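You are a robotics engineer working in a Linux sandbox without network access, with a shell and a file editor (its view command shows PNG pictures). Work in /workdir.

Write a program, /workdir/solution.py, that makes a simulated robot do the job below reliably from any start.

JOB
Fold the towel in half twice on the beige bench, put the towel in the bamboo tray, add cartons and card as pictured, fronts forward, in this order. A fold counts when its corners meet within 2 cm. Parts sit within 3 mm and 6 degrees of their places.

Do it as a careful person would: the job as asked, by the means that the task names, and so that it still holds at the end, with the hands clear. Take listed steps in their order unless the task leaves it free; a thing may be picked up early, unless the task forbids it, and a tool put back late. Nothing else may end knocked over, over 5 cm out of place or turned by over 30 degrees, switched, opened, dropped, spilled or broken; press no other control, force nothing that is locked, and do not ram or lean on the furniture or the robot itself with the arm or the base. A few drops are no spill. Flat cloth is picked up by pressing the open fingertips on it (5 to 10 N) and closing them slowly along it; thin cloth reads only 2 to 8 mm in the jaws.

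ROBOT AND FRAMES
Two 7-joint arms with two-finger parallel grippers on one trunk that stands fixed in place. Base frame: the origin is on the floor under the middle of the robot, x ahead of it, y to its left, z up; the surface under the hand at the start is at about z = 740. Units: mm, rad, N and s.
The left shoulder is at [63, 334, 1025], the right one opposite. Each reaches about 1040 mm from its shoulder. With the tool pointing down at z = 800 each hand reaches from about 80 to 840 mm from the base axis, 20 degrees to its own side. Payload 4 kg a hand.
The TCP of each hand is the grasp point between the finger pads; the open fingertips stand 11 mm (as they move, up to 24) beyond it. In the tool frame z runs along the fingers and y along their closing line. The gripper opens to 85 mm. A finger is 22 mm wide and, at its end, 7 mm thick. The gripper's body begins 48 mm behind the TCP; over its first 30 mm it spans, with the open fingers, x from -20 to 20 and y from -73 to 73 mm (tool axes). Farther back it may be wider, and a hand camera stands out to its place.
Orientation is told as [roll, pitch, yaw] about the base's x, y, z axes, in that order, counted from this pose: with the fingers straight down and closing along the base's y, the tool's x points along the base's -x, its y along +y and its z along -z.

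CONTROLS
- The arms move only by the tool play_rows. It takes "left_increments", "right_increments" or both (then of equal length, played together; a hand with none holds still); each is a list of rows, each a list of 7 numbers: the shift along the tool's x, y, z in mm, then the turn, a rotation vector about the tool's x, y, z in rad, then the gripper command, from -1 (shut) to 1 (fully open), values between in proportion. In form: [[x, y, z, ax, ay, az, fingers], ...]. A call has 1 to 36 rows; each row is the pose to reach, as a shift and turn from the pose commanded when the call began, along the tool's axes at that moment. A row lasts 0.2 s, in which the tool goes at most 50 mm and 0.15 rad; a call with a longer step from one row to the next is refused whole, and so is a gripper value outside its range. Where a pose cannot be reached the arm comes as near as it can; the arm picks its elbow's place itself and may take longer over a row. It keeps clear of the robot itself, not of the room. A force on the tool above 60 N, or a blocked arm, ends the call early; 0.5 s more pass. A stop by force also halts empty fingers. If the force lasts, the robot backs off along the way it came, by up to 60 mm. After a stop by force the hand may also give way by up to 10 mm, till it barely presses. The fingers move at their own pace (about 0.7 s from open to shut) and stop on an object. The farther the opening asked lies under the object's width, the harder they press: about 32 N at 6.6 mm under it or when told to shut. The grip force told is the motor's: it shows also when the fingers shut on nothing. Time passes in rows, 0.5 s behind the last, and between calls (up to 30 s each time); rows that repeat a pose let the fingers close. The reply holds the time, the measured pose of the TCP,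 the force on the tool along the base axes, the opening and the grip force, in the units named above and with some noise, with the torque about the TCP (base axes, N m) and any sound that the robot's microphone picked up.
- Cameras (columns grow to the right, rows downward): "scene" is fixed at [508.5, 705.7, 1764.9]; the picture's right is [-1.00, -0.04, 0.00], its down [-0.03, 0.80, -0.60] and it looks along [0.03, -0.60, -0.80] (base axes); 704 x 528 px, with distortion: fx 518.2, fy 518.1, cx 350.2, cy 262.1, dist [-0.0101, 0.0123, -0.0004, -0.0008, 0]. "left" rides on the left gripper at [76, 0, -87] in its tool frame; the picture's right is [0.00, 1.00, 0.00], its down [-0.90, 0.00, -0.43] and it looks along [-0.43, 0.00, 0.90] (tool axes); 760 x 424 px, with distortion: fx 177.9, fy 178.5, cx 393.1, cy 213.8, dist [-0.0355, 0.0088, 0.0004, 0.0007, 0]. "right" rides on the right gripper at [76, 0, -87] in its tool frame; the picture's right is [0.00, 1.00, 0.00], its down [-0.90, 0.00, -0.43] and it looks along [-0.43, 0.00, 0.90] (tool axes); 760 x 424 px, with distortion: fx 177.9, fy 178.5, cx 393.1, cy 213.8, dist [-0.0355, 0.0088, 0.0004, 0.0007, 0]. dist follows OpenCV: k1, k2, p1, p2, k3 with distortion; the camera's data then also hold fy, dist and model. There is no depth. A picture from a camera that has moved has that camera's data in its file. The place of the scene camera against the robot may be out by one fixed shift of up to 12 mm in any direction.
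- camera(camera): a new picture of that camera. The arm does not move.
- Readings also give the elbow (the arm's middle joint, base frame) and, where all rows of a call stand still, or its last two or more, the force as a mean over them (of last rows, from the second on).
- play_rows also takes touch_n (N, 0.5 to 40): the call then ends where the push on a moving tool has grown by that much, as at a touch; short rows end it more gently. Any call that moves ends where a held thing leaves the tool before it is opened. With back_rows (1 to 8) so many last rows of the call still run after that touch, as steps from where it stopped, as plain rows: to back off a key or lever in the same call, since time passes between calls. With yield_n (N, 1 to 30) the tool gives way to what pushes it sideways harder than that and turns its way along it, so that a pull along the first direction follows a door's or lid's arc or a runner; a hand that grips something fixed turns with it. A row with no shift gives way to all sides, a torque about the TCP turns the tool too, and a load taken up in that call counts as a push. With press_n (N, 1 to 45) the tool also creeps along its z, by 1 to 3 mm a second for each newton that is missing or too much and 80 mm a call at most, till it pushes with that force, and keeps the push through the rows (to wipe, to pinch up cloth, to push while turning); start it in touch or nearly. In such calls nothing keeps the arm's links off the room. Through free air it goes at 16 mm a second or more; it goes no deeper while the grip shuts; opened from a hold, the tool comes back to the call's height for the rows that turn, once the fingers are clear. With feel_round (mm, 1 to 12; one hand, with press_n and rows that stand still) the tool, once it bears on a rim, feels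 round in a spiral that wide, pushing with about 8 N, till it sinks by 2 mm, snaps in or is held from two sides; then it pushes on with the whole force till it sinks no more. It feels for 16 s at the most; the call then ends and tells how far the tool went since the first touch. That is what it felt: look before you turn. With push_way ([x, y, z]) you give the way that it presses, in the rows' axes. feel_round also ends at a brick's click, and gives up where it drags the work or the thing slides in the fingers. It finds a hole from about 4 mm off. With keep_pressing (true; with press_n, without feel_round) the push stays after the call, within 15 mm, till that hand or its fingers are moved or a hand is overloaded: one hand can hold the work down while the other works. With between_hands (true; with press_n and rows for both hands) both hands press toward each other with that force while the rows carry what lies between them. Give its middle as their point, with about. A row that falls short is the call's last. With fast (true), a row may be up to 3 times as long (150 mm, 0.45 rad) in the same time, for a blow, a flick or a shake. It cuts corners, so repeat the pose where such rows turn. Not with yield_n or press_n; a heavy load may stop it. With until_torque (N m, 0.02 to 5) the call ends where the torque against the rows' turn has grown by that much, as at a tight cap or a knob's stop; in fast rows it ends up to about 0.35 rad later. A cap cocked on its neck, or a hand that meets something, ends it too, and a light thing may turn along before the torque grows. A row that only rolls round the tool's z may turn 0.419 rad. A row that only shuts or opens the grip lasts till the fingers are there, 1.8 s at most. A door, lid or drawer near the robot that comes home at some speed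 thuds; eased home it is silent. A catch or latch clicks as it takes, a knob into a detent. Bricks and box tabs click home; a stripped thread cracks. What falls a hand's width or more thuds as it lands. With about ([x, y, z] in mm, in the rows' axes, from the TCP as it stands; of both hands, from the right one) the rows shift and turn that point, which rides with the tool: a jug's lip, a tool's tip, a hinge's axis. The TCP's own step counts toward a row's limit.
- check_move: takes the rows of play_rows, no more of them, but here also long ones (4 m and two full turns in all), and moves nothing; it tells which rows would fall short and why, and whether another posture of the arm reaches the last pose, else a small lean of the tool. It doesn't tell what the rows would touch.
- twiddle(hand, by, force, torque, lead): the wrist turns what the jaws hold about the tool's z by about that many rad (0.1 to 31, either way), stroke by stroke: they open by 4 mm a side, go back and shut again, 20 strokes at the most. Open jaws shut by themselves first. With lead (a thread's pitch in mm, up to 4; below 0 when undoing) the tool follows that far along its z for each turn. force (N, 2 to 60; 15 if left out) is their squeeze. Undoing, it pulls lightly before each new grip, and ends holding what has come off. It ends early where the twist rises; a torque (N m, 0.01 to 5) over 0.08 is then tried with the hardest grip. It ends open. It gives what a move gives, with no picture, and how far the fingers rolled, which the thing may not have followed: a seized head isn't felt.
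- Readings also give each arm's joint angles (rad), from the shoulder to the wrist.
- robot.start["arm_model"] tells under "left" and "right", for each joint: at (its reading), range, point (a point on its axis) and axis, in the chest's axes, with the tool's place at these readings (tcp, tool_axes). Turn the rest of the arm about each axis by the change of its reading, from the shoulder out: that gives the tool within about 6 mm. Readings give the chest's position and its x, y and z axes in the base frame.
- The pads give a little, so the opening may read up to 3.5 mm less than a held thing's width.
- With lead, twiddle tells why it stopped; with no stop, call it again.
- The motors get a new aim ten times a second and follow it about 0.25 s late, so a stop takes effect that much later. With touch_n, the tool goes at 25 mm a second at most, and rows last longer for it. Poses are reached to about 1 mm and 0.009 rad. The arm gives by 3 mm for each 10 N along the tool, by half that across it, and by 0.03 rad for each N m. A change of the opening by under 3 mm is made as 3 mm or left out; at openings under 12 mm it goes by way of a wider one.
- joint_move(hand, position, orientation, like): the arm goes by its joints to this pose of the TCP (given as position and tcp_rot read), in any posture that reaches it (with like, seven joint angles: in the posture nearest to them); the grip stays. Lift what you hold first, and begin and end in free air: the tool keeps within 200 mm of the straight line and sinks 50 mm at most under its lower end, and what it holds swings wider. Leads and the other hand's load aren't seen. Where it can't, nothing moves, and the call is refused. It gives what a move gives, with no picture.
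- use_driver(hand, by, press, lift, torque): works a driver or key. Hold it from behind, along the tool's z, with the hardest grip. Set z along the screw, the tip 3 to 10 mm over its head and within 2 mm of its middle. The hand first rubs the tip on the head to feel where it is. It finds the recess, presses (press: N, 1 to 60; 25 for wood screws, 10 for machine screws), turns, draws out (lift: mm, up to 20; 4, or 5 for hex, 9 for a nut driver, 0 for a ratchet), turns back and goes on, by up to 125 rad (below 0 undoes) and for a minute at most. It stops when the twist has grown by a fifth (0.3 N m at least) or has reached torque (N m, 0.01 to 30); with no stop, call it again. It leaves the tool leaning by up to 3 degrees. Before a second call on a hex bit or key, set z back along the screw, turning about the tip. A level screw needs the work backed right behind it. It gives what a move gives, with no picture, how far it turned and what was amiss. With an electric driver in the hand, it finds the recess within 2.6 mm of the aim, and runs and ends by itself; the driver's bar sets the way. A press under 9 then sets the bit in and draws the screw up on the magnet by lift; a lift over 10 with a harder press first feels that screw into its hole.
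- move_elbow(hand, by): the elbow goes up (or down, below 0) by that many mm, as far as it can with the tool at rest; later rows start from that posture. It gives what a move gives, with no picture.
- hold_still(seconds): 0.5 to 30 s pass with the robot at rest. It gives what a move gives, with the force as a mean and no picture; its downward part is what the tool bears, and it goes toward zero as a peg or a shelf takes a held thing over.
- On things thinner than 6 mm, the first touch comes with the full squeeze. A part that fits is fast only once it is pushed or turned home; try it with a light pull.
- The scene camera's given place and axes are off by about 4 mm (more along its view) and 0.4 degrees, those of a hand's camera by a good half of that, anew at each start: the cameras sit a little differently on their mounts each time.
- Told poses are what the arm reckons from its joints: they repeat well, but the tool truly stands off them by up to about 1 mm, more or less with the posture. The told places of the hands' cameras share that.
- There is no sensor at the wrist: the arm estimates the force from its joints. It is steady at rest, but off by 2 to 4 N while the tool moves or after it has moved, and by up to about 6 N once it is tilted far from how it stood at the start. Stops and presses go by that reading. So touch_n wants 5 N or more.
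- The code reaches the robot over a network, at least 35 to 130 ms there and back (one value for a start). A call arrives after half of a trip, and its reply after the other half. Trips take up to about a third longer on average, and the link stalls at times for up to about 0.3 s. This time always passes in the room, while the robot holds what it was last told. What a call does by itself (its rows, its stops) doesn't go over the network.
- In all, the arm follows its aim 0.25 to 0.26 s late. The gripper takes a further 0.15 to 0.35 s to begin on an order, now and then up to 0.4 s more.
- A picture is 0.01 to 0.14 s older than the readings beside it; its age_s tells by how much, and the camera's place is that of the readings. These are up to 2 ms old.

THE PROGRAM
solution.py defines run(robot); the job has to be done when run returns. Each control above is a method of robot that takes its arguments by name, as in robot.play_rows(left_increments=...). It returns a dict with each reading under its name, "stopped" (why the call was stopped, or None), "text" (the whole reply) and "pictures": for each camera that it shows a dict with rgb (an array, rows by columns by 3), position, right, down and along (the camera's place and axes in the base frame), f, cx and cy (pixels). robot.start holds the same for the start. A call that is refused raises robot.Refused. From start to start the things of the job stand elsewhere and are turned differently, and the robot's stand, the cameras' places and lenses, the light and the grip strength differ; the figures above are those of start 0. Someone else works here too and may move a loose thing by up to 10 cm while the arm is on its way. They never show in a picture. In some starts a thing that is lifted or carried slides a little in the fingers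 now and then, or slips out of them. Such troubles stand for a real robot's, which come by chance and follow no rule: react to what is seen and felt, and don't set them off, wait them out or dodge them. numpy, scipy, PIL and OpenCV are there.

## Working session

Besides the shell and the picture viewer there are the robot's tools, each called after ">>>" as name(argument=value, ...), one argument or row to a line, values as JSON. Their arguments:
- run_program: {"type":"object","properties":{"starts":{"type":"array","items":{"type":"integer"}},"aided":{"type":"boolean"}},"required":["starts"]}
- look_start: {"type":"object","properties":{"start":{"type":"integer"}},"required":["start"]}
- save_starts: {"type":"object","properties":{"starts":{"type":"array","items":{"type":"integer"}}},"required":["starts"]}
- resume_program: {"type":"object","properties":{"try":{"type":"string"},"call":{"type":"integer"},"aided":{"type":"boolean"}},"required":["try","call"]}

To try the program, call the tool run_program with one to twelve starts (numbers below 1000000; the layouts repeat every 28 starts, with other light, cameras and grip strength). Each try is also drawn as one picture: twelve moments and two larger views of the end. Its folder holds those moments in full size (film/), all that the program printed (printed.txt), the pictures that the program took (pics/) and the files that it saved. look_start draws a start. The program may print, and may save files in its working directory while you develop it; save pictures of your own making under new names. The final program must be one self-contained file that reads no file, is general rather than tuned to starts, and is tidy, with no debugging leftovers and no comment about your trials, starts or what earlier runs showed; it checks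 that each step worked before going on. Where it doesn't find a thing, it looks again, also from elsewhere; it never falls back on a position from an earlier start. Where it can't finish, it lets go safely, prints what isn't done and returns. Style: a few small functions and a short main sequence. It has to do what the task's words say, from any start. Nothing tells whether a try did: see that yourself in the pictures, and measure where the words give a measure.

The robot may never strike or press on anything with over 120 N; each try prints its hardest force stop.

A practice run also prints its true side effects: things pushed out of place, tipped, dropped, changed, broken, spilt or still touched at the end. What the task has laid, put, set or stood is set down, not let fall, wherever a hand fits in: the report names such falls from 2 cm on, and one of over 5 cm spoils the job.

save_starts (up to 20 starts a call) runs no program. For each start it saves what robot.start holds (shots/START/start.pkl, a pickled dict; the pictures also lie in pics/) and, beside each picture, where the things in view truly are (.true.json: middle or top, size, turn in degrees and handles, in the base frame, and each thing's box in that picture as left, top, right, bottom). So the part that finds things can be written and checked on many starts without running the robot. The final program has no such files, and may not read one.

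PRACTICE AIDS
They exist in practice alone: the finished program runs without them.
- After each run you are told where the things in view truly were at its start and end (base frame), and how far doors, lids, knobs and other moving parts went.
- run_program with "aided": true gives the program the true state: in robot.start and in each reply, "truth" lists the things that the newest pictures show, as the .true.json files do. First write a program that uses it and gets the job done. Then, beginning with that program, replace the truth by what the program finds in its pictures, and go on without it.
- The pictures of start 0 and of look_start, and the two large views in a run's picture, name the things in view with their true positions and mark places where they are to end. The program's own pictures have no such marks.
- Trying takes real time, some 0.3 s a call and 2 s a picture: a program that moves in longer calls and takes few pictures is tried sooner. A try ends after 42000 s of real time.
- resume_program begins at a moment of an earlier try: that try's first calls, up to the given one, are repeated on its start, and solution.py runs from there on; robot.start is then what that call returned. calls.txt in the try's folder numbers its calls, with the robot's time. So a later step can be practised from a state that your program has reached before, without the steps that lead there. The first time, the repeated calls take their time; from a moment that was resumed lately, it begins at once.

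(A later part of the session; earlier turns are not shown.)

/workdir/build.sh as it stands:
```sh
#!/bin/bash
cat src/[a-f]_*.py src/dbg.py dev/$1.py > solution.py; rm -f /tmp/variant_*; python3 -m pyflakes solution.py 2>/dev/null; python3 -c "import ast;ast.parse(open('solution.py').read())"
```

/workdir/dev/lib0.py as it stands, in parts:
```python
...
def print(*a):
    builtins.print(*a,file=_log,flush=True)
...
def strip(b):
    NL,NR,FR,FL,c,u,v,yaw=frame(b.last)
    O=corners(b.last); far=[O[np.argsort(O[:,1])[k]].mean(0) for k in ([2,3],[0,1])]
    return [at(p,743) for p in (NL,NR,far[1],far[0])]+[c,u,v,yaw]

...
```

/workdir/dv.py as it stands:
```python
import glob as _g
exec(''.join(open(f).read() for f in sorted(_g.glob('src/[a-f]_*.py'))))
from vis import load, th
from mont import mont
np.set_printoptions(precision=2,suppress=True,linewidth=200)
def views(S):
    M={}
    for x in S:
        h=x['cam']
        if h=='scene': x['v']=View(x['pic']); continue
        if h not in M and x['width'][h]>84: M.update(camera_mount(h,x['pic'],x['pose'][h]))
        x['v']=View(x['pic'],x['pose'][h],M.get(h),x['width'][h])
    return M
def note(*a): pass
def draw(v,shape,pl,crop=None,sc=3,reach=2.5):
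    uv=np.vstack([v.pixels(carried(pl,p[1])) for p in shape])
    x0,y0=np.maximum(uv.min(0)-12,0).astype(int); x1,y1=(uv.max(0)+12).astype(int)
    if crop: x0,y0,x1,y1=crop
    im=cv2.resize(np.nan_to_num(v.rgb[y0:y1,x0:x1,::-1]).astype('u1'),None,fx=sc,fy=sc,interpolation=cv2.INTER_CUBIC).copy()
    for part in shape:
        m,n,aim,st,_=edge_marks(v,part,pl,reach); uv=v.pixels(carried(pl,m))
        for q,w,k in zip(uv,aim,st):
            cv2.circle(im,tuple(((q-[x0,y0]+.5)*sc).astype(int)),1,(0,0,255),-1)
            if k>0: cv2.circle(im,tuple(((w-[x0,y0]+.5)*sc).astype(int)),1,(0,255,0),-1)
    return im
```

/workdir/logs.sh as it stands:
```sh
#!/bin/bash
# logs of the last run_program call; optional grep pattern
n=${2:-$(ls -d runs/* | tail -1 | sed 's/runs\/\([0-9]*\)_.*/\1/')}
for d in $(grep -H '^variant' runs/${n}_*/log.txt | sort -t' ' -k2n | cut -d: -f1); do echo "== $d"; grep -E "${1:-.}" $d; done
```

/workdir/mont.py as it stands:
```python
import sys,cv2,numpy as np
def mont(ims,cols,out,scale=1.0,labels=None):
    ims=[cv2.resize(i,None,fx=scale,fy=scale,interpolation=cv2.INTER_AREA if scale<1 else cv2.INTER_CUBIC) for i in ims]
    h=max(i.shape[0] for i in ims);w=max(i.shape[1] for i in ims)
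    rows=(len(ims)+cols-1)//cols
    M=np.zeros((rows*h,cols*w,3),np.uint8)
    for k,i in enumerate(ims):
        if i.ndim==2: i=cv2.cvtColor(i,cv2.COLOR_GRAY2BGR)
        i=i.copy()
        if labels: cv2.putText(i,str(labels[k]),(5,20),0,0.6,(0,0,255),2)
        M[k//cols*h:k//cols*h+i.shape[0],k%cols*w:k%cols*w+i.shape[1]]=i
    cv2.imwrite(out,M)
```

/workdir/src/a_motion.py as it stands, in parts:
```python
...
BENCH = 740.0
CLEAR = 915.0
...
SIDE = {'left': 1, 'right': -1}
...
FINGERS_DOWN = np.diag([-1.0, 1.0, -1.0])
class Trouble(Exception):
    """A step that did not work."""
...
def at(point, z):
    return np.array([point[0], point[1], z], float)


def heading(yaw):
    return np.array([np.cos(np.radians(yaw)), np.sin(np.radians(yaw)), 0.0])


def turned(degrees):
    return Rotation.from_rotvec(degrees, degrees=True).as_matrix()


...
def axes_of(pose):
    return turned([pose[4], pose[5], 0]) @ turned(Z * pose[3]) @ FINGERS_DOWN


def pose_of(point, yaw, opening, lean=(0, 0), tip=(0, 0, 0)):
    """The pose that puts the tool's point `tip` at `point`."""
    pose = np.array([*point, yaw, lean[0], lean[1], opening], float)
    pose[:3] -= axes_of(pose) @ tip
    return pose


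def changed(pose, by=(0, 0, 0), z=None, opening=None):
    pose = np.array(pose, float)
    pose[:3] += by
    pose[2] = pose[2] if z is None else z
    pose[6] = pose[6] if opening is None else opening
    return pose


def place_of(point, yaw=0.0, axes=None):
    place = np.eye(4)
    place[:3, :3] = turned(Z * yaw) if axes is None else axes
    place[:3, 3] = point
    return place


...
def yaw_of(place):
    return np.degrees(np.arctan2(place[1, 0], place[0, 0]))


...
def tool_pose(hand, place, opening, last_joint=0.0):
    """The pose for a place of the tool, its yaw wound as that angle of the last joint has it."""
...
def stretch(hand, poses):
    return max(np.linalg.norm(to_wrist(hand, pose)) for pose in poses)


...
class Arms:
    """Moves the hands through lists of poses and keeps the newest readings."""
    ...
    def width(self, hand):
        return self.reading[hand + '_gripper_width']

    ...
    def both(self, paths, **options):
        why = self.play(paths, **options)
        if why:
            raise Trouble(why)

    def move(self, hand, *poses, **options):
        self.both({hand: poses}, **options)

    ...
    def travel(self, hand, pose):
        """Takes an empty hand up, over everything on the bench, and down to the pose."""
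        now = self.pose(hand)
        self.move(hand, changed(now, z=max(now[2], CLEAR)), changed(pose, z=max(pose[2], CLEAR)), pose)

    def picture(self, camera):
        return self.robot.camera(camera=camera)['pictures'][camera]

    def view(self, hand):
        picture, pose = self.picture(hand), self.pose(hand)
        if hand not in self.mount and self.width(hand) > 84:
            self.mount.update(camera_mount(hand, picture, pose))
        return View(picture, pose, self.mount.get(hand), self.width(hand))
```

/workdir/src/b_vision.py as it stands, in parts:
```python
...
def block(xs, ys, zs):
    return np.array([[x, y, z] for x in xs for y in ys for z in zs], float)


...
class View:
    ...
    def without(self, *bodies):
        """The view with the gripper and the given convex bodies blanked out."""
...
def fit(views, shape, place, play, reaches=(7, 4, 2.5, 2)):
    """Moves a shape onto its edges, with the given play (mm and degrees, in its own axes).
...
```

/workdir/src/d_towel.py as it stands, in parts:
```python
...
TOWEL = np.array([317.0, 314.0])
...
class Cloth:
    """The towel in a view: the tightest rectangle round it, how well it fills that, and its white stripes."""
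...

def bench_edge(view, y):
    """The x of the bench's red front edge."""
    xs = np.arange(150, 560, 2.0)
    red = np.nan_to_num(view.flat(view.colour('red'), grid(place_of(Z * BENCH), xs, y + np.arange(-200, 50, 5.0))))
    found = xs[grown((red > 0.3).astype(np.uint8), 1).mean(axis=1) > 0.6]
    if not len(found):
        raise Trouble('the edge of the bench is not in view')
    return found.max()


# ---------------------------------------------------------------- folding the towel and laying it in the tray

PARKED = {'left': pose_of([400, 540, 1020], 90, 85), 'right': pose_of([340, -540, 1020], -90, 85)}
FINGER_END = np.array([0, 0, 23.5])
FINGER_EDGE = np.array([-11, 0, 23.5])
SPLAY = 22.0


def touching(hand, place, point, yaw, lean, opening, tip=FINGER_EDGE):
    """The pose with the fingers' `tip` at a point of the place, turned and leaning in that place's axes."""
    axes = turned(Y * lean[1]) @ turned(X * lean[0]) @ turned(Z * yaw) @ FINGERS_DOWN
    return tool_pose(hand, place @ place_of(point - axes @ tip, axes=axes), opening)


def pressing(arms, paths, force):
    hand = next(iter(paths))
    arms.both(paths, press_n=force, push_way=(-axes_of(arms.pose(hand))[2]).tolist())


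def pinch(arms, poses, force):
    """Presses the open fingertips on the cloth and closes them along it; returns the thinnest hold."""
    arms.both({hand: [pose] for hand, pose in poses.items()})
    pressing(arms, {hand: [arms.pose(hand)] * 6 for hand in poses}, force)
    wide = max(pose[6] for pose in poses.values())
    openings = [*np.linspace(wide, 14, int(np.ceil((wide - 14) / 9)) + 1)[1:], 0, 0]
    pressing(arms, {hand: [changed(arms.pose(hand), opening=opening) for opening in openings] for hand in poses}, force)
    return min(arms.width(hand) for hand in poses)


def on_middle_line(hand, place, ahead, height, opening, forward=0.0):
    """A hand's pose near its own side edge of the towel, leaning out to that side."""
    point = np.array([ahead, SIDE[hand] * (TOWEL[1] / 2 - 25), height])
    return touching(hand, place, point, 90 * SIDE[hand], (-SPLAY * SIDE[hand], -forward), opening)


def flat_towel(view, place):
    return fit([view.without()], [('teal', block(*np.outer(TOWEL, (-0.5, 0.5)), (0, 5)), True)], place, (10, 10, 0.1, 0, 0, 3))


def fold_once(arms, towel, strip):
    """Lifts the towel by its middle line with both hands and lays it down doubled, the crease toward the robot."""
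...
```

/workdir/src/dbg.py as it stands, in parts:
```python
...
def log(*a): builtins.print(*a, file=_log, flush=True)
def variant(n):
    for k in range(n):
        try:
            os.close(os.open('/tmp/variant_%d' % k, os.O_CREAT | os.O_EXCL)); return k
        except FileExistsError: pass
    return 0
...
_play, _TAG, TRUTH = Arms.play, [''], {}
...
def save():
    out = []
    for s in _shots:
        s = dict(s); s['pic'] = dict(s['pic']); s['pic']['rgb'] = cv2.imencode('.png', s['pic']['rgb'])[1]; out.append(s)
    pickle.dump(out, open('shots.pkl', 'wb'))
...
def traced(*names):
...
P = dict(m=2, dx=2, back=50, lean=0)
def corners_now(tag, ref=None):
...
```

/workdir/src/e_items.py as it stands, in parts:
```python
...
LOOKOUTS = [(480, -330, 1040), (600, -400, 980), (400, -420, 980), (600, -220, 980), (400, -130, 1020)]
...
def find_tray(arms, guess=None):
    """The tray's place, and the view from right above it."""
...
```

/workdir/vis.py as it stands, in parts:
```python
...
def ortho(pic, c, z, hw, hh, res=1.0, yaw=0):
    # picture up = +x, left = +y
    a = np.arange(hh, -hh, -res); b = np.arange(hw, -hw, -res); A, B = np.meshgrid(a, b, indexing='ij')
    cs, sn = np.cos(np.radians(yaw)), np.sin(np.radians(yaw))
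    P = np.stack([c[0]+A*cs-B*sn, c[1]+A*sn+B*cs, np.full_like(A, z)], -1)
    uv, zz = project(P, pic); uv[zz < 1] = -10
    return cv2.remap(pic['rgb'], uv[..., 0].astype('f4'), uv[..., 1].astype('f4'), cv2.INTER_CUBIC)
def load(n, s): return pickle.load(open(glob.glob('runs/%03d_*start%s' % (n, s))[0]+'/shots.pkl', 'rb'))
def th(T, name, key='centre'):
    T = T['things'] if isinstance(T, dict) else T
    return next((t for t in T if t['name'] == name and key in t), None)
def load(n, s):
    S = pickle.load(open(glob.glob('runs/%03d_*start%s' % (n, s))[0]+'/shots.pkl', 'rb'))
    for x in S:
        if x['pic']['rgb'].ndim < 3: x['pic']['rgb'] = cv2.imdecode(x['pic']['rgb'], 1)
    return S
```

View /workdir/v/m.png

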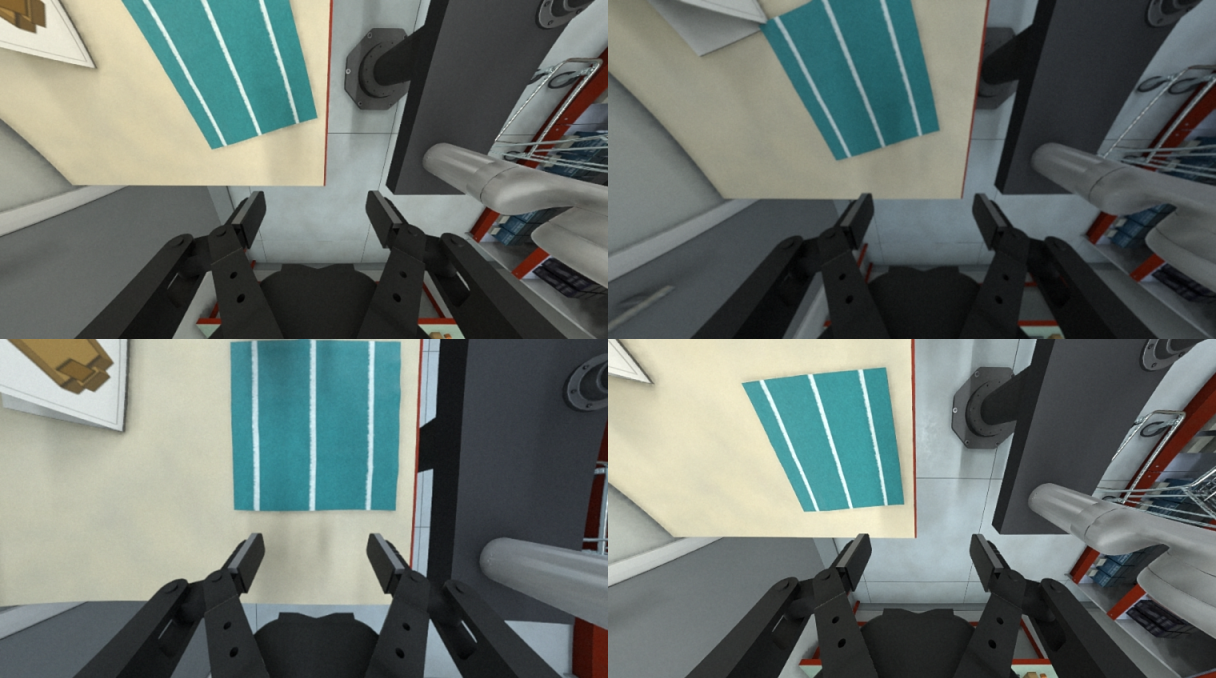

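```bash
cd /workdir && python3 - <<'E'
exec(open('dv.py').read())
from vis import ortho
ims=[];lab=[]
for s in (1,5,7,15):
    S=load(17,s); L=[x for x in S if x['tag']=='view:run'][1:]
    for x in L:
        t=th(x['truth'],'towel'); ims.append(ortho(x['pic'],t['centre'],752,180,120,.8)[...,::-1]); lab.append(str(s))
    if s==7:
        x=S[-1];t=th(x['truth'],'towel'); last=ortho(x['pic'],t['centre'],760,180,120,.8)[...,::-1]
mont(ims+[last],3,'v/m.png',1,lab+['7'])
E
grep -E "press_n" runs/017_start{7,1}/log.txt | cut -c14-170; ./logs.sh 'GAP|close' 013 | head -0; for d in runs/012_start{18,46,74,102}; do grep -E "variant|GAP|close r" $d/log.txt | tail -6 | cut -c1-130; done
```

```text
t7/log.txt:  [19] l [481,332,768,102,-21,-5] e=[-0.1,-0.3,-6.6,0.1,0.0,-0.2] F=[-0.6,0.1,8.1] w=32.3 ff=0.1 q7=2.0 q3=-0.3 | r [534,77,769,-78,22,4] e=[0.8,0
t7/log.txt:  [25] l [481,332,769,102,-22,-5] e=[0.5,0.8,0.9,-0.1,-0.2,-0.0] F=[-1.0,0.2,7.3] w=5.5 ff=3.9 q7=2.0 q3=-0.3 | r [535,78,769,-78,22,4] e=[0.8,0.6
t7/log.txt:  [54] l [442,9,766,270,42,0] e=[0.1,-0.5,-9.9,0.1,0.0,-0.0] F=[-1.6,1.3,9.0] w=45.1 ff=0.0 q7=-2.5 q3=0.2 ['press_n', 'push_way']  
t7/log.txt:  [58] l [443,9,768,270,42,0] e=[0.6,0.1,1.2,0.1,-0.1,-0.2] F=[-0.2,1.3,10.3] w=9.9 ff=23.2 q7=-2.5 q3=0.2 ['press_n', 'push_way']  
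t7/log.txt:  [85] r [402,208,773,-132,0,0] e=[-0.4,0.5,-17.8,-0.0,0.0,0.1] F=[0.6,-0.9,1.8] w=70.4 ff=0.3 q7=-0.5 q3=-0.6 ['press_n', 'push_way']  
t7/log.txt:  [89] r [403,211,775,-132,1,0] e=[1.3,3.3,2.0,0.1,0.7,-0.5] F=[-0.3,-1.0,10.8] w=12.8 ff=27.4 q7=-0.5 q3=-0.6 ['press_n', 'push_way']  
t7/log.txt:  [100] r [384,-240,786,-135,0,0] e=[-0.1,0.4,0.8,-0.0,-0.1,-0.0] F=[2.6,1.1,4.5] w=11.7 ff=25.4 q7=-0.2 q3=-0.6 ['press_n', 'push_way']  
t7/log.txt:  [102] r [382,-240,784,-135,0,0] e=[-1.1,-0.5,-2.7,-0.3,-0.0,0.4] F=[0.3,-0.3,0.6] w=70.4 ff=0.1 q7=-0.2 q3=-0.6 ['press_n', 'push_way']  
t1/log.txt:  [19] l [498,245,768,104,-22,-5] e=[0.1,-0.2,-7.1,-0.0,-0.0,0.1] F=[-3.3,-1.1,7.4] w=32.0 ff=1.0 q7=2.3 q3=0.2 | r [561,-4,769,-76,21,5] e=[-0.1,
t1/log.txt:  [25] l [497,244,769,104,-22,-5] e=[-0.4,-0.4,0.9,-0.1,-0.1,-0.4] F=[-1.2,-1.5,5.9] w=4.8 ff=6.7 q7=2.3 q3=0.2 | r [561,-4,770,-76,22,5] e=[0.5,0
t1/log.txt:  [54] l [425,10,768,268,42,-1] e=[-0.1,0.0,-8.4,0.1,0.0,0.0] F=[-3.7,-2.0,9.0] w=45.2 ff=0.7 q7=-2.4 q3=0.5 ['press_n', 'push_way']  
t1/log.txt:  [62] l [426,10,770,269,42,-1] e=[1.2,-0.2,1.9,0.2,-0.1,0.0] F=[-1.6,-1.0,9.8] w=7.6 ff=8.1 q7=-2.4 q3=0.5 ['press_n', 'push_way']  
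t1/log.txt:  [87] r [404,165,770,-132,0,0] e=[0.8,0.4,-19.7,-0.0,0.2,0.0] F=[-0.4,0.4,3.1] w=70.4 ff=0.3 q7=-0.3 q3=-0.3 ['press_n', 'push_way']  
t1/log.txt:  [93] r [404,168,774,-132,0,0] e=[-0.6,2.7,3.8,-0.2,0.4,0.1] F=[-3.3,1.9,10.0] w=8.0 ff=41.5 q7=-0.3 q3=-0.3 ['press_n', 'push_way']  
variant 9 Sun Dec 27 22:37:40 2026
end2 GAP 33 rel [[-7, 7, 22], [0, 0, 3], [-25, -15, 8], [-5, 11, 15]] top 785.0 sides [158, 156, 170, 154] c [449, 97] open 0.28
[62.0] close r p=[494.1,50.8,774.0] e=[0,0,0] F=[1.6,0.2,9.7] w=11.2 ff=29.9 
pinch3 GAP 26 rel [[-9, 15, 30], [0, 0, 3], [-25, -5, 14], [-13, 9, 18]] top 785.0 sides [157, 158, 148, 135] c [456, 88] open 0.2
in GAP 213 rel [[52, -202, 36], [0, 0, 6], [30, -211, 8], [51, -207, 23]] top 806.0 sides [158, 128, 190, 103] c [492, -121] open 
end3 GAP 220 rel [[54, -213, 27], [0, 0, 5], [49, -208, 8], [51, -212, 20]] top 806.0 sides [158, 135, 199, 103] c [491, -121] ope
variant 1 Sun Dec 27 22:36:56 2026
end2 GAP 72 rel [[12, 39, 31], [0, 0, 2], [-6, -31, 9], [8, -11, 23]] top 796.0 sides [156, 155, 144, 164] c [444, 93] open 0.26
[63.9] close r p=[497.0,72.8,775.6] e=[0,0,0] F=[1.0,0.3,10.8] w=12.9 ff=33.2 
pinch3 GAP 46 rel [[-33, 23, 7], [0, 0, 3], [-21, -21, 4], [-16, -8, 28]] top 795.0 sides [156, 155, 148, 114] c [458, 94] open 0.
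in GAP 112 rel [[6, -77, 12], [0, 0, 18], [22, -82, 8], [21, -110, 31]] top 804.0 sides [152, 102, 154, 138] c [475, -165] open 0.
end3 GAP 132 rel [[11, -132, 24], [0, 0, 16], [23, -78, 8], [27, -114, 26]] top 799.0 sides [151, 146, 153, 147] c [479, -174] ope
variant 8 Sun Dec 27 22:37:39 2026
end2 GAP 30 rel [[-7, -6, 23], [0, 0, 3], [-26, -14, 8], [-4, -3, 13]] top 784.0 sides [156, 152, 171, 146] c [449, 96] open 0.27
[67.1] close r p=[487.1,58.3,775.2] e=[0,0,0] F=[0.9,-1.2,8.8] w=14.0 ff=28.0 
pinch3 GAP 28 rel [[-10, 1, 37], [0, 0, 3], [-25, -12, 12], [-6, 2, 26]] top 788.0 sides [158, 153, 142, 122] c [459, 88] open 0.2
in GAP 293 rel [[34, -285, 44], [0, 0, 10], [26, -292, 10], [39, -284, 27]] top 796.0 sides [195, 116, 110, 286] c [478, -111] ope
end3 GAP 291 rel [[45, -288, 34], [0, 0, 6], [45, -277, 8], [52, -281, 26]] top 788.0 sides [195, 173, 71, 285] c [492, -121] open
variant 3 Sun Dec 27 22:36:57 2026
end2 GAP 25 rel [[-8, -14, 27], [0, 0, 2], [-13, -21, 11], [-9, -14, 19]] top 771.0 sides [157, 144, 161, 158] c [442, 95] open 0.
[62.1] close r p=[476.4,62.3,775.7] e=[0,0,0] F=[-1.8,-1.4,11.2] w=12.7 ff=27.5 
pinch3 GAP 33 rel [[-22, -8, 38], [0, 0, 3], [-25, -22, 18], [-24, -10, 33]] top 780.0 sides [157, 157, 143, 110] c [457, 94] open
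in GAP 111 rel [[14, -110, 45], [0, 0, 8], [22, -82, 8], [18, -110, 9]] top 797.0 sides [126, 132, 132, 154] c [488, -153] open 0.
end3 GAP 118 rel [[22, -116, 17], [0, 0, 8], [30, -73, 10], [18, -113, 8]] top 797.0 sides [154, 138, 142, 153] c [488, -151] open
```

View /workdir/v/m.png

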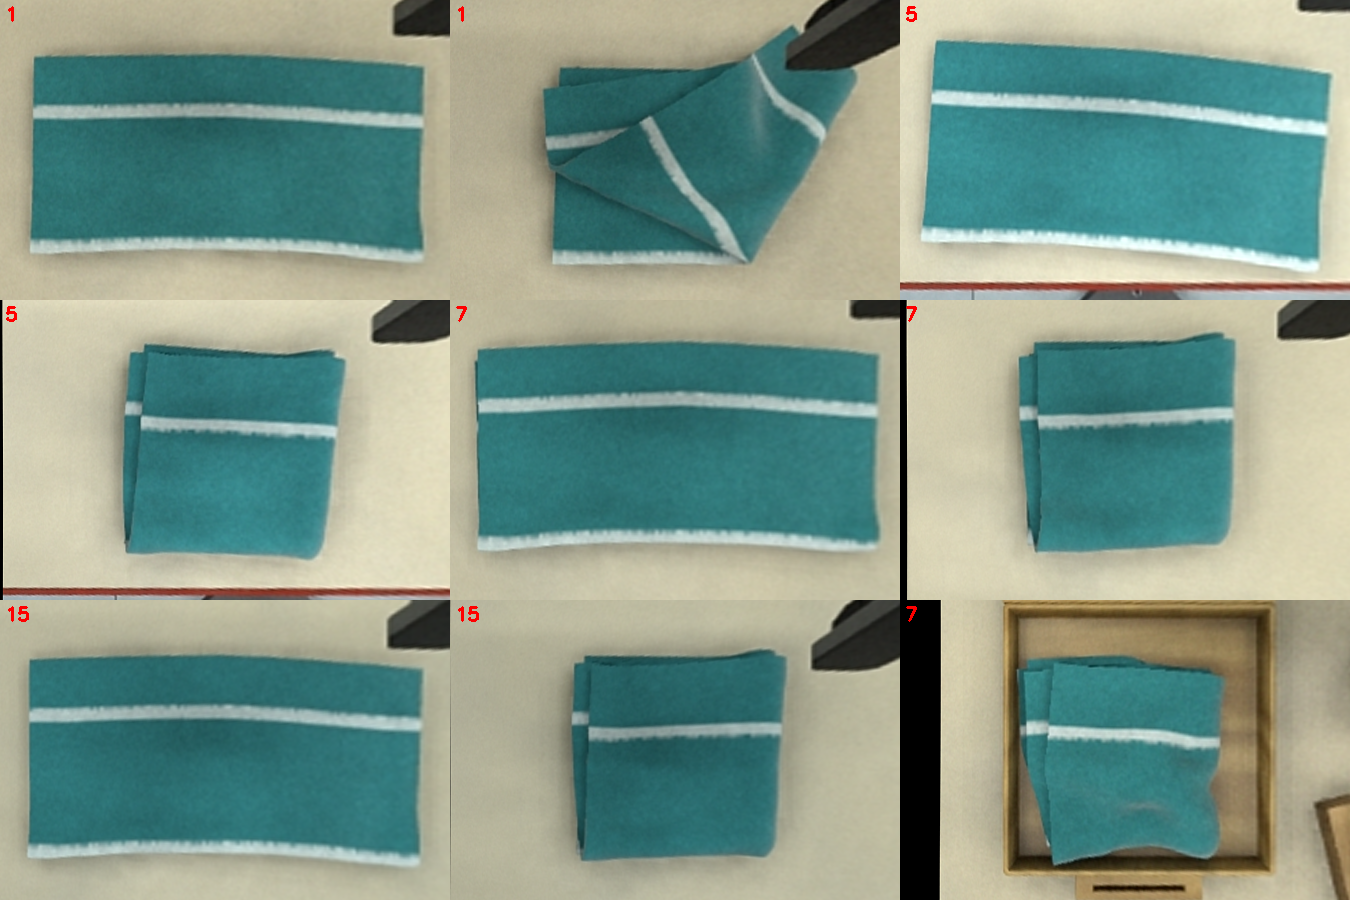

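```bash
cd /workdir && ./logs.sh 'variant|GAP|close r' 013 | grep -v "^==" | sed -e 's/top.*//' -e 's/e=.*w=/w=/' -e 's/Sun.*//' -e 's/rel.*//' | paste -sd' ' | sed 's/variant/\nvariant/g' | sed 's/\[[0-9.]*\] close r p=[^ ]*//g' | cut -c1-170
```

```text
variant 0  end2 GAP 218   w=10.9 ff=39.9  pinch3 GAP 219  in GAP 120  end3 GAP 115  
variant 1  end2 GAP 144   w=13.6 ff=27.5  pinch3 GAP 139  in GAP 23  end3 GAP 23  
variant 2  end2 GAP 217   w=10.0 ff=32.5  pinch3 GAP 219  in GAP 202  end3 GAP 197  
variant 3  end2 GAP 201   w=14.1 ff=27.9  pinch3 GAP 176  in GAP 139  end3 GAP 136  
variant 4  end2 GAP 14   w=18.9 ff=28.5  pinch3 GAP 14  in GAP 13  end3 GAP 13  
variant 5  end2 GAP 121   w=13.3 ff=25.9  pinch3 GAP 115  in GAP 47  end3 GAP 46  
variant 6  end2 GAP 32   w=16.9 ff=25.6  pinch3 GAP 32  in GAP 67  end3 GAP 69  
variant 7  end2 GAP 148   w=11.2 ff=29.1  pinch3 GAP 150  in GAP 149  end3 GAP 149  
variant 8  end2 GAP 161   w=14.1 ff=28.2  pinch3 GAP 165  in GAP 154  end3 GAP 155  
variant 9  end2 GAP 166   w=19.4 ff=28.1  pinch3 GAP 146  in GAP 146  end3 GAP 155  
variant 10  end2 GAP 40   w=12.9 ff=34.4  pinch3 GAP 43  in GAP 46  end3 GAP 43  
variant 11  end2 GAP 33   w=16.3 ff=33.0  pinch3 GAP 34  in GAP 26  end3 GAP 26 
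```

```bash
cd /workdir && for n in 5 6 7 8; do echo "=== e$n"; sed -n '4,40p' dev/e$n.py | cut -c1-190 | head -32; done
```

```text
=== e5
    NL,NR,FR,FL,c,u,v,yaw=frame(S)
    if V<3:
        W=(32,45,32)[V]; T=(32,32,0)[V]
        P={'left':(NL+FL)/2-v*30,'right':(NR+FR)/2+v*30}
        R={'left':ori(yaw+90),'right':ori(yaw-90)}
        b.play({h:b.line(h,at(P[h],900),R[h],W) for h in H})
        pinch(b,P,R,W,770)
        s0=205 if T else 150
        b.play({h:via(b,h,[(at(P[h],930),R[h]),(at(P[h]+u*s0,918),turn(v,-max(T,12),R[h]))],30) for h in H}); b.show('lift')
        b.play({h:via(b,h,[(at(P[h]+u*(s0-s),z),turn(v,-t,R[h])) for s,z,t in [(70,896,T),(110,875,T),(225,776,T)]],15) for h in H}); b.show('lay'); rep(b,'lay')
        P={h:b.cmd[h][0].copy() for h in H}
        b.play({h:b.line(h,g=30,n=1) for h in H}); b.show('open')
        if V==2:
            b.play({h:b.line(h,at(P[h]+u*5,805),R[h],step=30) for h in H}); rep(b,'open')
            b.play({h:via(b,h,[(at(P[h]+u*25,800),R[h]),(at(P[h]+u*25,776),R[h]),(at(P[h]-u*5,772),R[h]),(at(P[h]-u*25,770),R[h])],10) for h in H}); b.show('brush'); rep(b,'brush')
        b.play({h:b.line(h,b.cmd[h][0]+[0,0,100]-u*20,R[h],step=30) for h in H})
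    else:
        W=32
        P={'left':NL-u*4-v*(W/2+8),'right':NR-u*4+v*(W/2+8)}
        R0=ori(yaw); R={h:turn(v,-0,R0) for h in H}
        b.play({h:b.line(h,at(P[h],900),R[h],W) for h in H}); b.show('above')
        sh={'left':-v,'right':v}
        pinch(b,P,R,W,770,shift=sh)
        P={h:P[h]+sh[h]*(W-4)/2 for h in H}
        b.pic('left','pinch')
        L=318
        def arc(h,t): return at(P[h]+u*L/2*(1-np.cos(t)),775+ (L/2-15)*np.sin(t))
        for t0,t1 in ((0.2,1.57),(1.57,2.95)):
            b.play({h:[(arc(h,t),turn(v,5*t/3,R0),0) for t in np.linspace(t0,t1,9)] for h in H}); b.show('arc')
            rep(b,'arc')
        b.play({h:b.line(h,g=30,n=1) for h in H}); b.show('open')
        b.play({h:b.line(h,b.cmd[h][0]+[0,0,100],R0,step=30) for h in H}); b.show('up')
=== e6
    if abs(S['pictures']['scene']['position'][1]-pickle.load(open('/workdir/shots/18/start.pkl','rb'))['pictures']['scene']['position'][1])<1: print('this is 18')
    print('variant',V,time.ctime())
    fold1(b)
    NL,NR,FR,FL,c,u,v,yaw=frame(b.last)
    O=corners(b.last); far=[O[np.argsort(O[:,1])[k]].mean(0) for k in ([2,3],[0,1])]
    NL,NR,FL,FR=[at(p,743) for p in (NL,NR,far[0],far[1])]
    h='left'
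    W,F,al,be,off=[(40,8,45,35,0),(40,8,50,20,0),(40,8,55,0,0),(32,8,35,20,0),(40,8,45,25,25),(50,8,45,25,0)][V]
    R0=ori(yaw+90)
    def tcp(pc,R): return pc-R@[-11 if al else 0,0,23.5]
    e0=(NL+FL)/2+u*off; e1=(NR+FR)/2+u*off; L=np.linalg.norm(e1-e0)
    pc=at(e0-v*12,746); R=turn(u,-al,R0)
    b.play({'right':b.line('right',[330,-520,1000],ori(-90,0),85),h:b.line(h,tcp(at(pc,880),R),R,W)}); b.pic('left','fold1')
    b.go(h,tcp(at(pc,752),R)); pw=[float(a) for a in R.T@[0,0,-1]]
    b.play({h:b.line(h,n=6)},press_n=F,push_way=pw); b.show('press',[h])
    gs=list(np.linspace(W,14,int(np.ceil((W-14)/9))+1)[1:])+[0,0]
    b.play({h:[(*b.cmd[h],g) for g in gs]},press_n=F,push_way=pw); b.show('close',[h]); rep(b,'pinch2'); 
    Lp=L-24
    def arc(t):
        R=turn(u,-al+(al+be)*min(1,t/2.2),R0)
        return tcp(at(pc-v*Lp/2*(1-np.cos(t)),748+(Lp/2-15)*np.sin(t)),R),R,0
    b.play({h:[arc(t) for t in np.linspace(0.1,1.57,12)]}); rep(b,'arc')
    R=turn(u,be,R0); end=tcp(at(e1+v*(12+15),785),R)
    path=[arc(t) for t in np.linspace(1.7,2.5,7)]
    b.play({h:path+b.line(h,end,R,step=15,frm=path[-1])}); b.show('lay',[h]); rep(b,'lay2'); b.pic('left','lay2')
    b.play({h:b.line(h,g=50,n=1)}); rep(b,'open')
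    b.go(h,b.cmd[h][0]+[0,0,100]-v*50,step=30)
    rep(b,'end2'); T=thing(b.last,'towel'); c=np.array(T['centre'])
    b.go(h,at(c+u*60,870),ori(yaw),85)
    b.pic('left','end2')
    b.save(); print(time.time()-t00)
=== e7
    print('variant',V,time.ctime())
    tray=np.array(thing(S,'bamboo tray','top')['top'])
    fold1(b)
    NL,NR,FR,FL,c,u,v,yaw=frame(b.last)
    O=corners(b.last); far=[O[np.argsort(O[:,1])[k]].mean(0) for k in ([2,3],[0,1])]
    NL,NR,FL,FR=[at(p,743) for p in (NL,NR,far[0],far[1])]
    h='left'
    b.play({'right':b.line('right',[330,-520,1000],ori(-90,0),85)})
    e0=(NL+FL)/2; e1=(NR+FR)/2; L=np.linalg.norm(e1-e0)
    if V<6:
        W,F,al,be,off=[(40,8,45,35,0),(40,8,45,35,0),(40,8,45,35,10),(40,8,45,35,-10),(40,8,45,45,0),(40,8,55,35,0)][V]
        R0=ori(yaw+90); e0=e0+u*off; e1=e1+u*off
        def tcp(pc,R): return pc-R@[-11,0,23.5]
        pc=at(e0-v*12,746); R=turn(u,-al,R0)
        grab(b,h,pc,R,W,F,(-11,0,23.5))
        Lp=L-24-20
        def arc(t):
            R=turn(u,-al+(al+be)*min(1,t/2.2),R0)
            return tcp(at(pc-v*Lp/2*(1-np.cos(t)),748+(Lp/2-10)*np.sin(t)),R),R,0
        R=turn(u,be,R0); end=tcp(at(e1+v*(12+15+26),785),R)
        path=[arc(t) for t in np.linspace(0.1,2.5,19)]
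        b.play({h:path+b.line(h,end,R,step=15,frm=path[-1])}); b.show('lay',[h]); gap(b,'lay2')
        b.play({h:b.line(h,g=50,n=1)})
        b.go(h,b.cmd[h][0]+[0,0,100]-v*50,step=30)
    else:
        W,tl,off=[(42,70,0),(42,70,0),(50,70,0),(42,55,0),(42,80,0),(42,70,20)][V-6]
        R0=ori(yaw+180); pc=at((e0+e1)/2+u*off,748)
        b.go(h,at(pc,900),ori(yaw+135)); b.go(h,at(pc,900),R0)
        grab(b,h,pc,R0,W)
        R=turn(u,-tl,R0)
        b.play({h:via(b,h,[(at(pc,935),R0),(at(pc-v*130,925),R)],30)}); b.show('tilt',[h]); gap(b,'hang')
        b.play({h:via(b,h,[(at(pc-v*110,890),R),(at(pc-v*50,865),R),(at(pc-v*10,845),R),(at(pc+v*100,788),R)],18)}); b.show('lay',[h]); gap(b,'lay2')
=== e8
    print('variant',V,time.ctime())
    tray=np.array(thing(S,'bamboo tray','top')['top'])
    m,k=[(2,4),(2,8),(6,4),(6,8),(2,6),(6,0)][V%6]
    fold1(b,m,k,goal=tray+X*-25+Y*325)
    NL,NR,FR,FL,c,u,v,yaw=strip(b)
    h='left'
    b.play({'right':b.line('right',[330,-520,1000],ori(-90,0),85)})
    e0=(NL+FL)/2; e1=(NR+FR)/2; L=np.linalg.norm(e1-e0)
    W,F,al,be=40,8,45,45
    off,T1,hh=[(0,2.2,-10),(0,2.2,-10),(0,1.5,-10),(0,1.5,-10),(0,2.2,-50),(0,1.5,-50),(0,1.5,10),(0,2.2,10),(10,1.5,-10),(10,2.2,-50),(10,1.5,-50),(10,1.5,10)][V]
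    R0=ori(yaw+90); e0=e0+u*off; e1=e1+u*(off+8)
    def tcp(pc,R): return pc-R@[-11,0,23.5]
    pc=at(e0-v*12,746); R=turn(u,-al,R0)
    grab(b,h,pc,R,W,F,(-11,0,23.5))
    Lp=L-24-20
    def arc(t):
        R=turn(u,-al+(al+be)*min(1,t/T1),R0)
        return tcp(at(pc-v*Lp/2*(1-np.cos(t)),748+(Lp/2+hh)*np.sin(t)),R),R,0
    R=turn(u,be,R0); end=tcp(at(e1+v*(12+15+24),785),R)
    path=[arc(t) for t in np.linspace(0.1,2.5,25)]
    b.play({h:path[:15]}); b.pic('scene','arc1')
    b.play({h:path[15:]}); b.pic('scene','arc2')
    b.play({h:b.line(h,end,R,step=15)}); b.pic('scene','lay2'); b.pic('left','lay2')
    b.play({h:b.line(h,g=50,n=1)})
    b.go(h,b.cmd[h][0]+[0,0,100]-v*50,step=30)
    gap(b,'end2')
    NL,NR,FR,FL,c,u,v,yaw=frame(b.last)
    b.go(h,at(c-v*40,890),ori(yaw+90),85); b.pic('left','end2')
    b.go(h,[420,480,1000],ori(90))
    h='right'
    tip=corners(b.last).mean(0); d=(u-v)/2**.5
    q,W,zc,mode=[(40,60,812,0),(40,60,812,1),(55,65,812,0),(55,65,812,1),(40,60,900,2),(32,55,825,1),(40,70,812,1),(40,60,850,1),(55,65,900,2),(40,60,812,1),(32,55,812,0),(45,50,812,1)][V]
```

```bash
cd /workdir && cp src/d_towel.py dev/d_towel_v1.py && python3 - <<'E'
p='src/d_towel.py'; s=open(p).read()
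s=s[:s.index("def bench_edge")]+'''# ---------------------------------------------------------------- folding the towel and laying it in the tray

PARKED = {'left': pose_of([400, 540, 1020], 90, 85), 'right': pose_of([340, -540, 1020], -90, 85)}


def touching(hand, place, point, yaw, lean, opening, edge=0.0):
    """The pose with the fingertips, or their `edge` along tool x, at a point of the place; all in that place's axes."""
    axes = turned(Y * lean[1]) @ turned(X * lean[0]) @ turned(Z * yaw) @ FINGERS_DOWN
    return tool_pose(hand, place @ place_of(point - axes @ [edge, 0, 23.5 - opening ** 2 / 580], axes=axes), opening)


def pressing(arms, paths, force):
    down = np.mean([-axes_of(arms.pose(hand))[2] for hand in paths], axis=0)
    arms.both(paths, press_n=force, push_way=down.tolist())


def pinch(arms, poses, force):
    """Presses the open fingertips on the cloth and closes them along it; returns the thinnest hold."""
    arms.both({hand: [pose] for hand, pose in poses.items()})
    for _ in range(3):
        pressing(arms, {hand: [arms.pose(hand)] * 5 for hand in poses}, force)
        if all(arms.reading[hand + '_ft_force'][2] > 0.7 * force for hand in poses):
            break
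    wide = max(pose[6] for pose in poses.values())
    openings = [*np.linspace(wide, 14, int(np.ceil((wide - 14) / P['dg'])) + 1)[1:], 0, 0]
    pressing(arms, {hand: [changed(arms.pose(hand), opening=opening) for opening in openings] for hand in poses}, force)
    return min(arms.width(hand) for hand in poses)


class Fold:
    """How both hands hold the line of a fold, which is the y axis of a place: `span` from its middle
    (below 0 with the left hand at -y), each leaning outward by its `splay`."""

    def __init__(self, span, splay, opening, force, thickness):
        self.span, self.splay, self.opening, self.force, self.thickness = span, splay, opening, force, thickness

    def pose(self, hand, place, ahead, height, opening, forward=0.0):
        side = SIDE[hand] * np.sign(self.span)
        return touching(hand, place, np.array([ahead, SIDE[hand] * self.span, height]), 90 * SIDE[hand],
                        (-side * self.splay[hand], -forward), opening, -11 * np.sign(self.span))

    def paths(self, place, *steps):
        return {hand: [self.pose(hand, place, *step) for step in steps] for hand in SIDE}


FIRST = Fold(132, {'left': 22, 'right': 22}, 32, 7, 5)
SECOND = Fold(-55, {'left': 10, 'right': 25}, 60, 10, 10)


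def flat_towel(view, place):
    return fit([view.without()], [('teal', block(*np.outer(TOWEL, (-0.5, 0.5)), (0, 5)), True)], place, (10, 10, 0.1, 0, 0, 3))


def double(arms, fold, seen, goal, m):
    """Lifts the towel by the line of the fold and lays it down doubled, trailing it toward the goal's -x."""
    if pinch(arms, {hand: fold.pose(hand, seen[hand], m, fold.thickness + 4, fold.opening) for hand in SIDE}, fold.force) < 2:
        raise Trouble('the towel was not pinched up')
    hang, top = 160 - fold.opening / 2, 2 * fold.thickness
    arms.both({hand: [fold.pose(hand, seen[hand], 0, hang + 40, 0), fold.pose(hand, goal, 260, hang + 30, 0, 28)] for hand in SIDE}, step=35)
    arms.picture('scene', 'hang')
    arms.both(fold.paths(goal, (210, hang + 7, 0, 28), (160, hang - 3, 0, 28), (125, hang - 17, 0, 22), (90, hang - 39, 0, 17),
                         (104 - hang, top + 5, 0, 10)), step=17)
    arms.picture('scene', 'laid')
    wide = 20 + top
    arms.both(fold.paths(goal, (104 - hang, top + 5, wide, 10), (-44, top + 27, wide), (-19, top + 27, wide), (-19, top + 5, wide),
                         (-49, top, wide), (-69, top - 2, wide), (-69, top + 20, wide)), step=14)
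    arms.both({hand: [changed(arms.pose(hand), z=CLEAR)] for hand in SIDE})


def lay_in_tray(arms, stack, tray):
    """With the right hand, takes the folded towel near its closed corner and trails it into the tray."""
    def at_point(place, point, yaw, opening=0):
        return touching('right', place, np.array(point, float), yaw, P['lean'] * heading(yaw + 90), opening)

    q = P['q'] / 2 ** .5 - 78
    arms.travel('right', at_point(stack, (q, q, 100), -135, P['W']))
    if pinch(arms, {'right': at_point(stack, (q, q, 26), -135, P['W'])}, P['F']) < 5:
        raise Trouble('not all layers of the towel were pinched up')
    arms.picture('scene', 'pinch3'); corners_now('pinch3')
    low = arms.pose('right')[2] - BENCH - 23.5
    way = [((-10, 160, 75), -100), ((0, 90, 75), -95), ((0, 20, 75), -110), ((q + 21, q + 21, 75), -135), ((q, q, low + 8), -135)]
    arms.move('right', changed(arms.pose('right'), z=805), *[at_point(tray, point, yaw) for point, yaw in way], step=15)
    pressing(arms, {'right': [arms.pose('right')] * 4}, 4)
    pressing(arms, {'right': [changed(arms.pose('right'), opening=opening) for opening in (30, 45, 70)]}, 4)
    arms.move('right', changed(arms.pose('right'), z=CLEAR), step=30)
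'''
open(p,'w').write(s)
E
cat > dev/g2.py <<'E'
traced('pinch')
def show(c): log('cloth', c.place[:2,3], '%.1f'%yaw_of(c.place), c.size, '%.2f'%c.fill, c.whole); return c
def over(p,z=250): return touching('left',place_of(at(p,740)),np.array([0,100.,z]),90,(-22,0),85)
def run(robot):
    V=variant(12); log('variant', V); a = Arms(robot); P['dg']=9
    W2,F2,span=[(60,10,55),(50,10,55),(70,10,55),(60,15,55),(60,10,62),(44,12,60)][V%6]
    P['q'],P['W'],P['F']=[(55,70,10),(55,85,10),(40,85,10),(55,70,18),(28,85,8),(70,85,15),(55,70,10),(55,85,18),(40,70,10),(45,60,15),(28,85,8),(70,85,10)][V]
    SECOND.opening,SECOND.force,SECOND.span=W2,F2,-span; log('# par',W2,F2,span,P)
    try:
        a.both({'left': [over([520,180])], 'right': [pose_of(LOOKOUTS[0], -90, 85)]})
        tray,_ = find_tray(a)
        v=a.view('left'); c=show(Cloth(v,5))
        towel,share=flat_towel(v,c.place); log('towel',towel[:2,3],yaw_of(towel),share,TRUTH['towel']['centre'])
        xs=np.clip(tray[0,3]-60,415,560); y0=max(tray[1,3]+146,-20 if xs<520 else 30); strip=place_of([xs,y0+157,BENCH])
        a.both(FIRST.paths(towel,(0,150,85)))
        seen={h:flat_towel(a.view(h),towel)[0] for h in SIDE}
        double(a,FIRST,seen,strip,4)
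        a.both({'right':[pose_of([xs-60,y0-120,960],-45,85)],'left':[over(strip[:2,3],170)]})
        c=show(Cloth(a.view('left'),8)); corners_now('fold1')
        line=c.place@place_of([0,0,0],90); goal=place_of([xs,y0+80,BENCH],90)
        a.move('left',SECOND.pose('left',line,0,150,85)); a.move('right',SECOND.pose('right',line,0,150,85))
        a.view('left'); a.view('right')
        double(a,SECOND,{h:line for h in SIDE},goal,3)
        a.move('right',pose_of([xs-60,y0-160,960],-90,85))
        a.travel('left',over(goal[:2,3],140))
        c=show(Cloth(a.view('left'),15)); corners_now('fold2')
        a.move('left',PARKED['left'])
        for P['lean'] in (0,5,10,15,20,25):
            if stretch('right',[touching('right',c.place,np.array([-39,-39,z]),-135,P['lean']*heading(-45),0) for z in (28,100)])<722: break
        log('lean',P['lean'])
        lay_in_tray(a,c.place,tray)
        tray,v=find_tray(a,tray); c=show(Cloth(v,20)); corners_now('tray')
    except Trouble as t: print('NOT DONE', t)
    finally: save()
E
./build.sh g2
```

```text
(no output)
```

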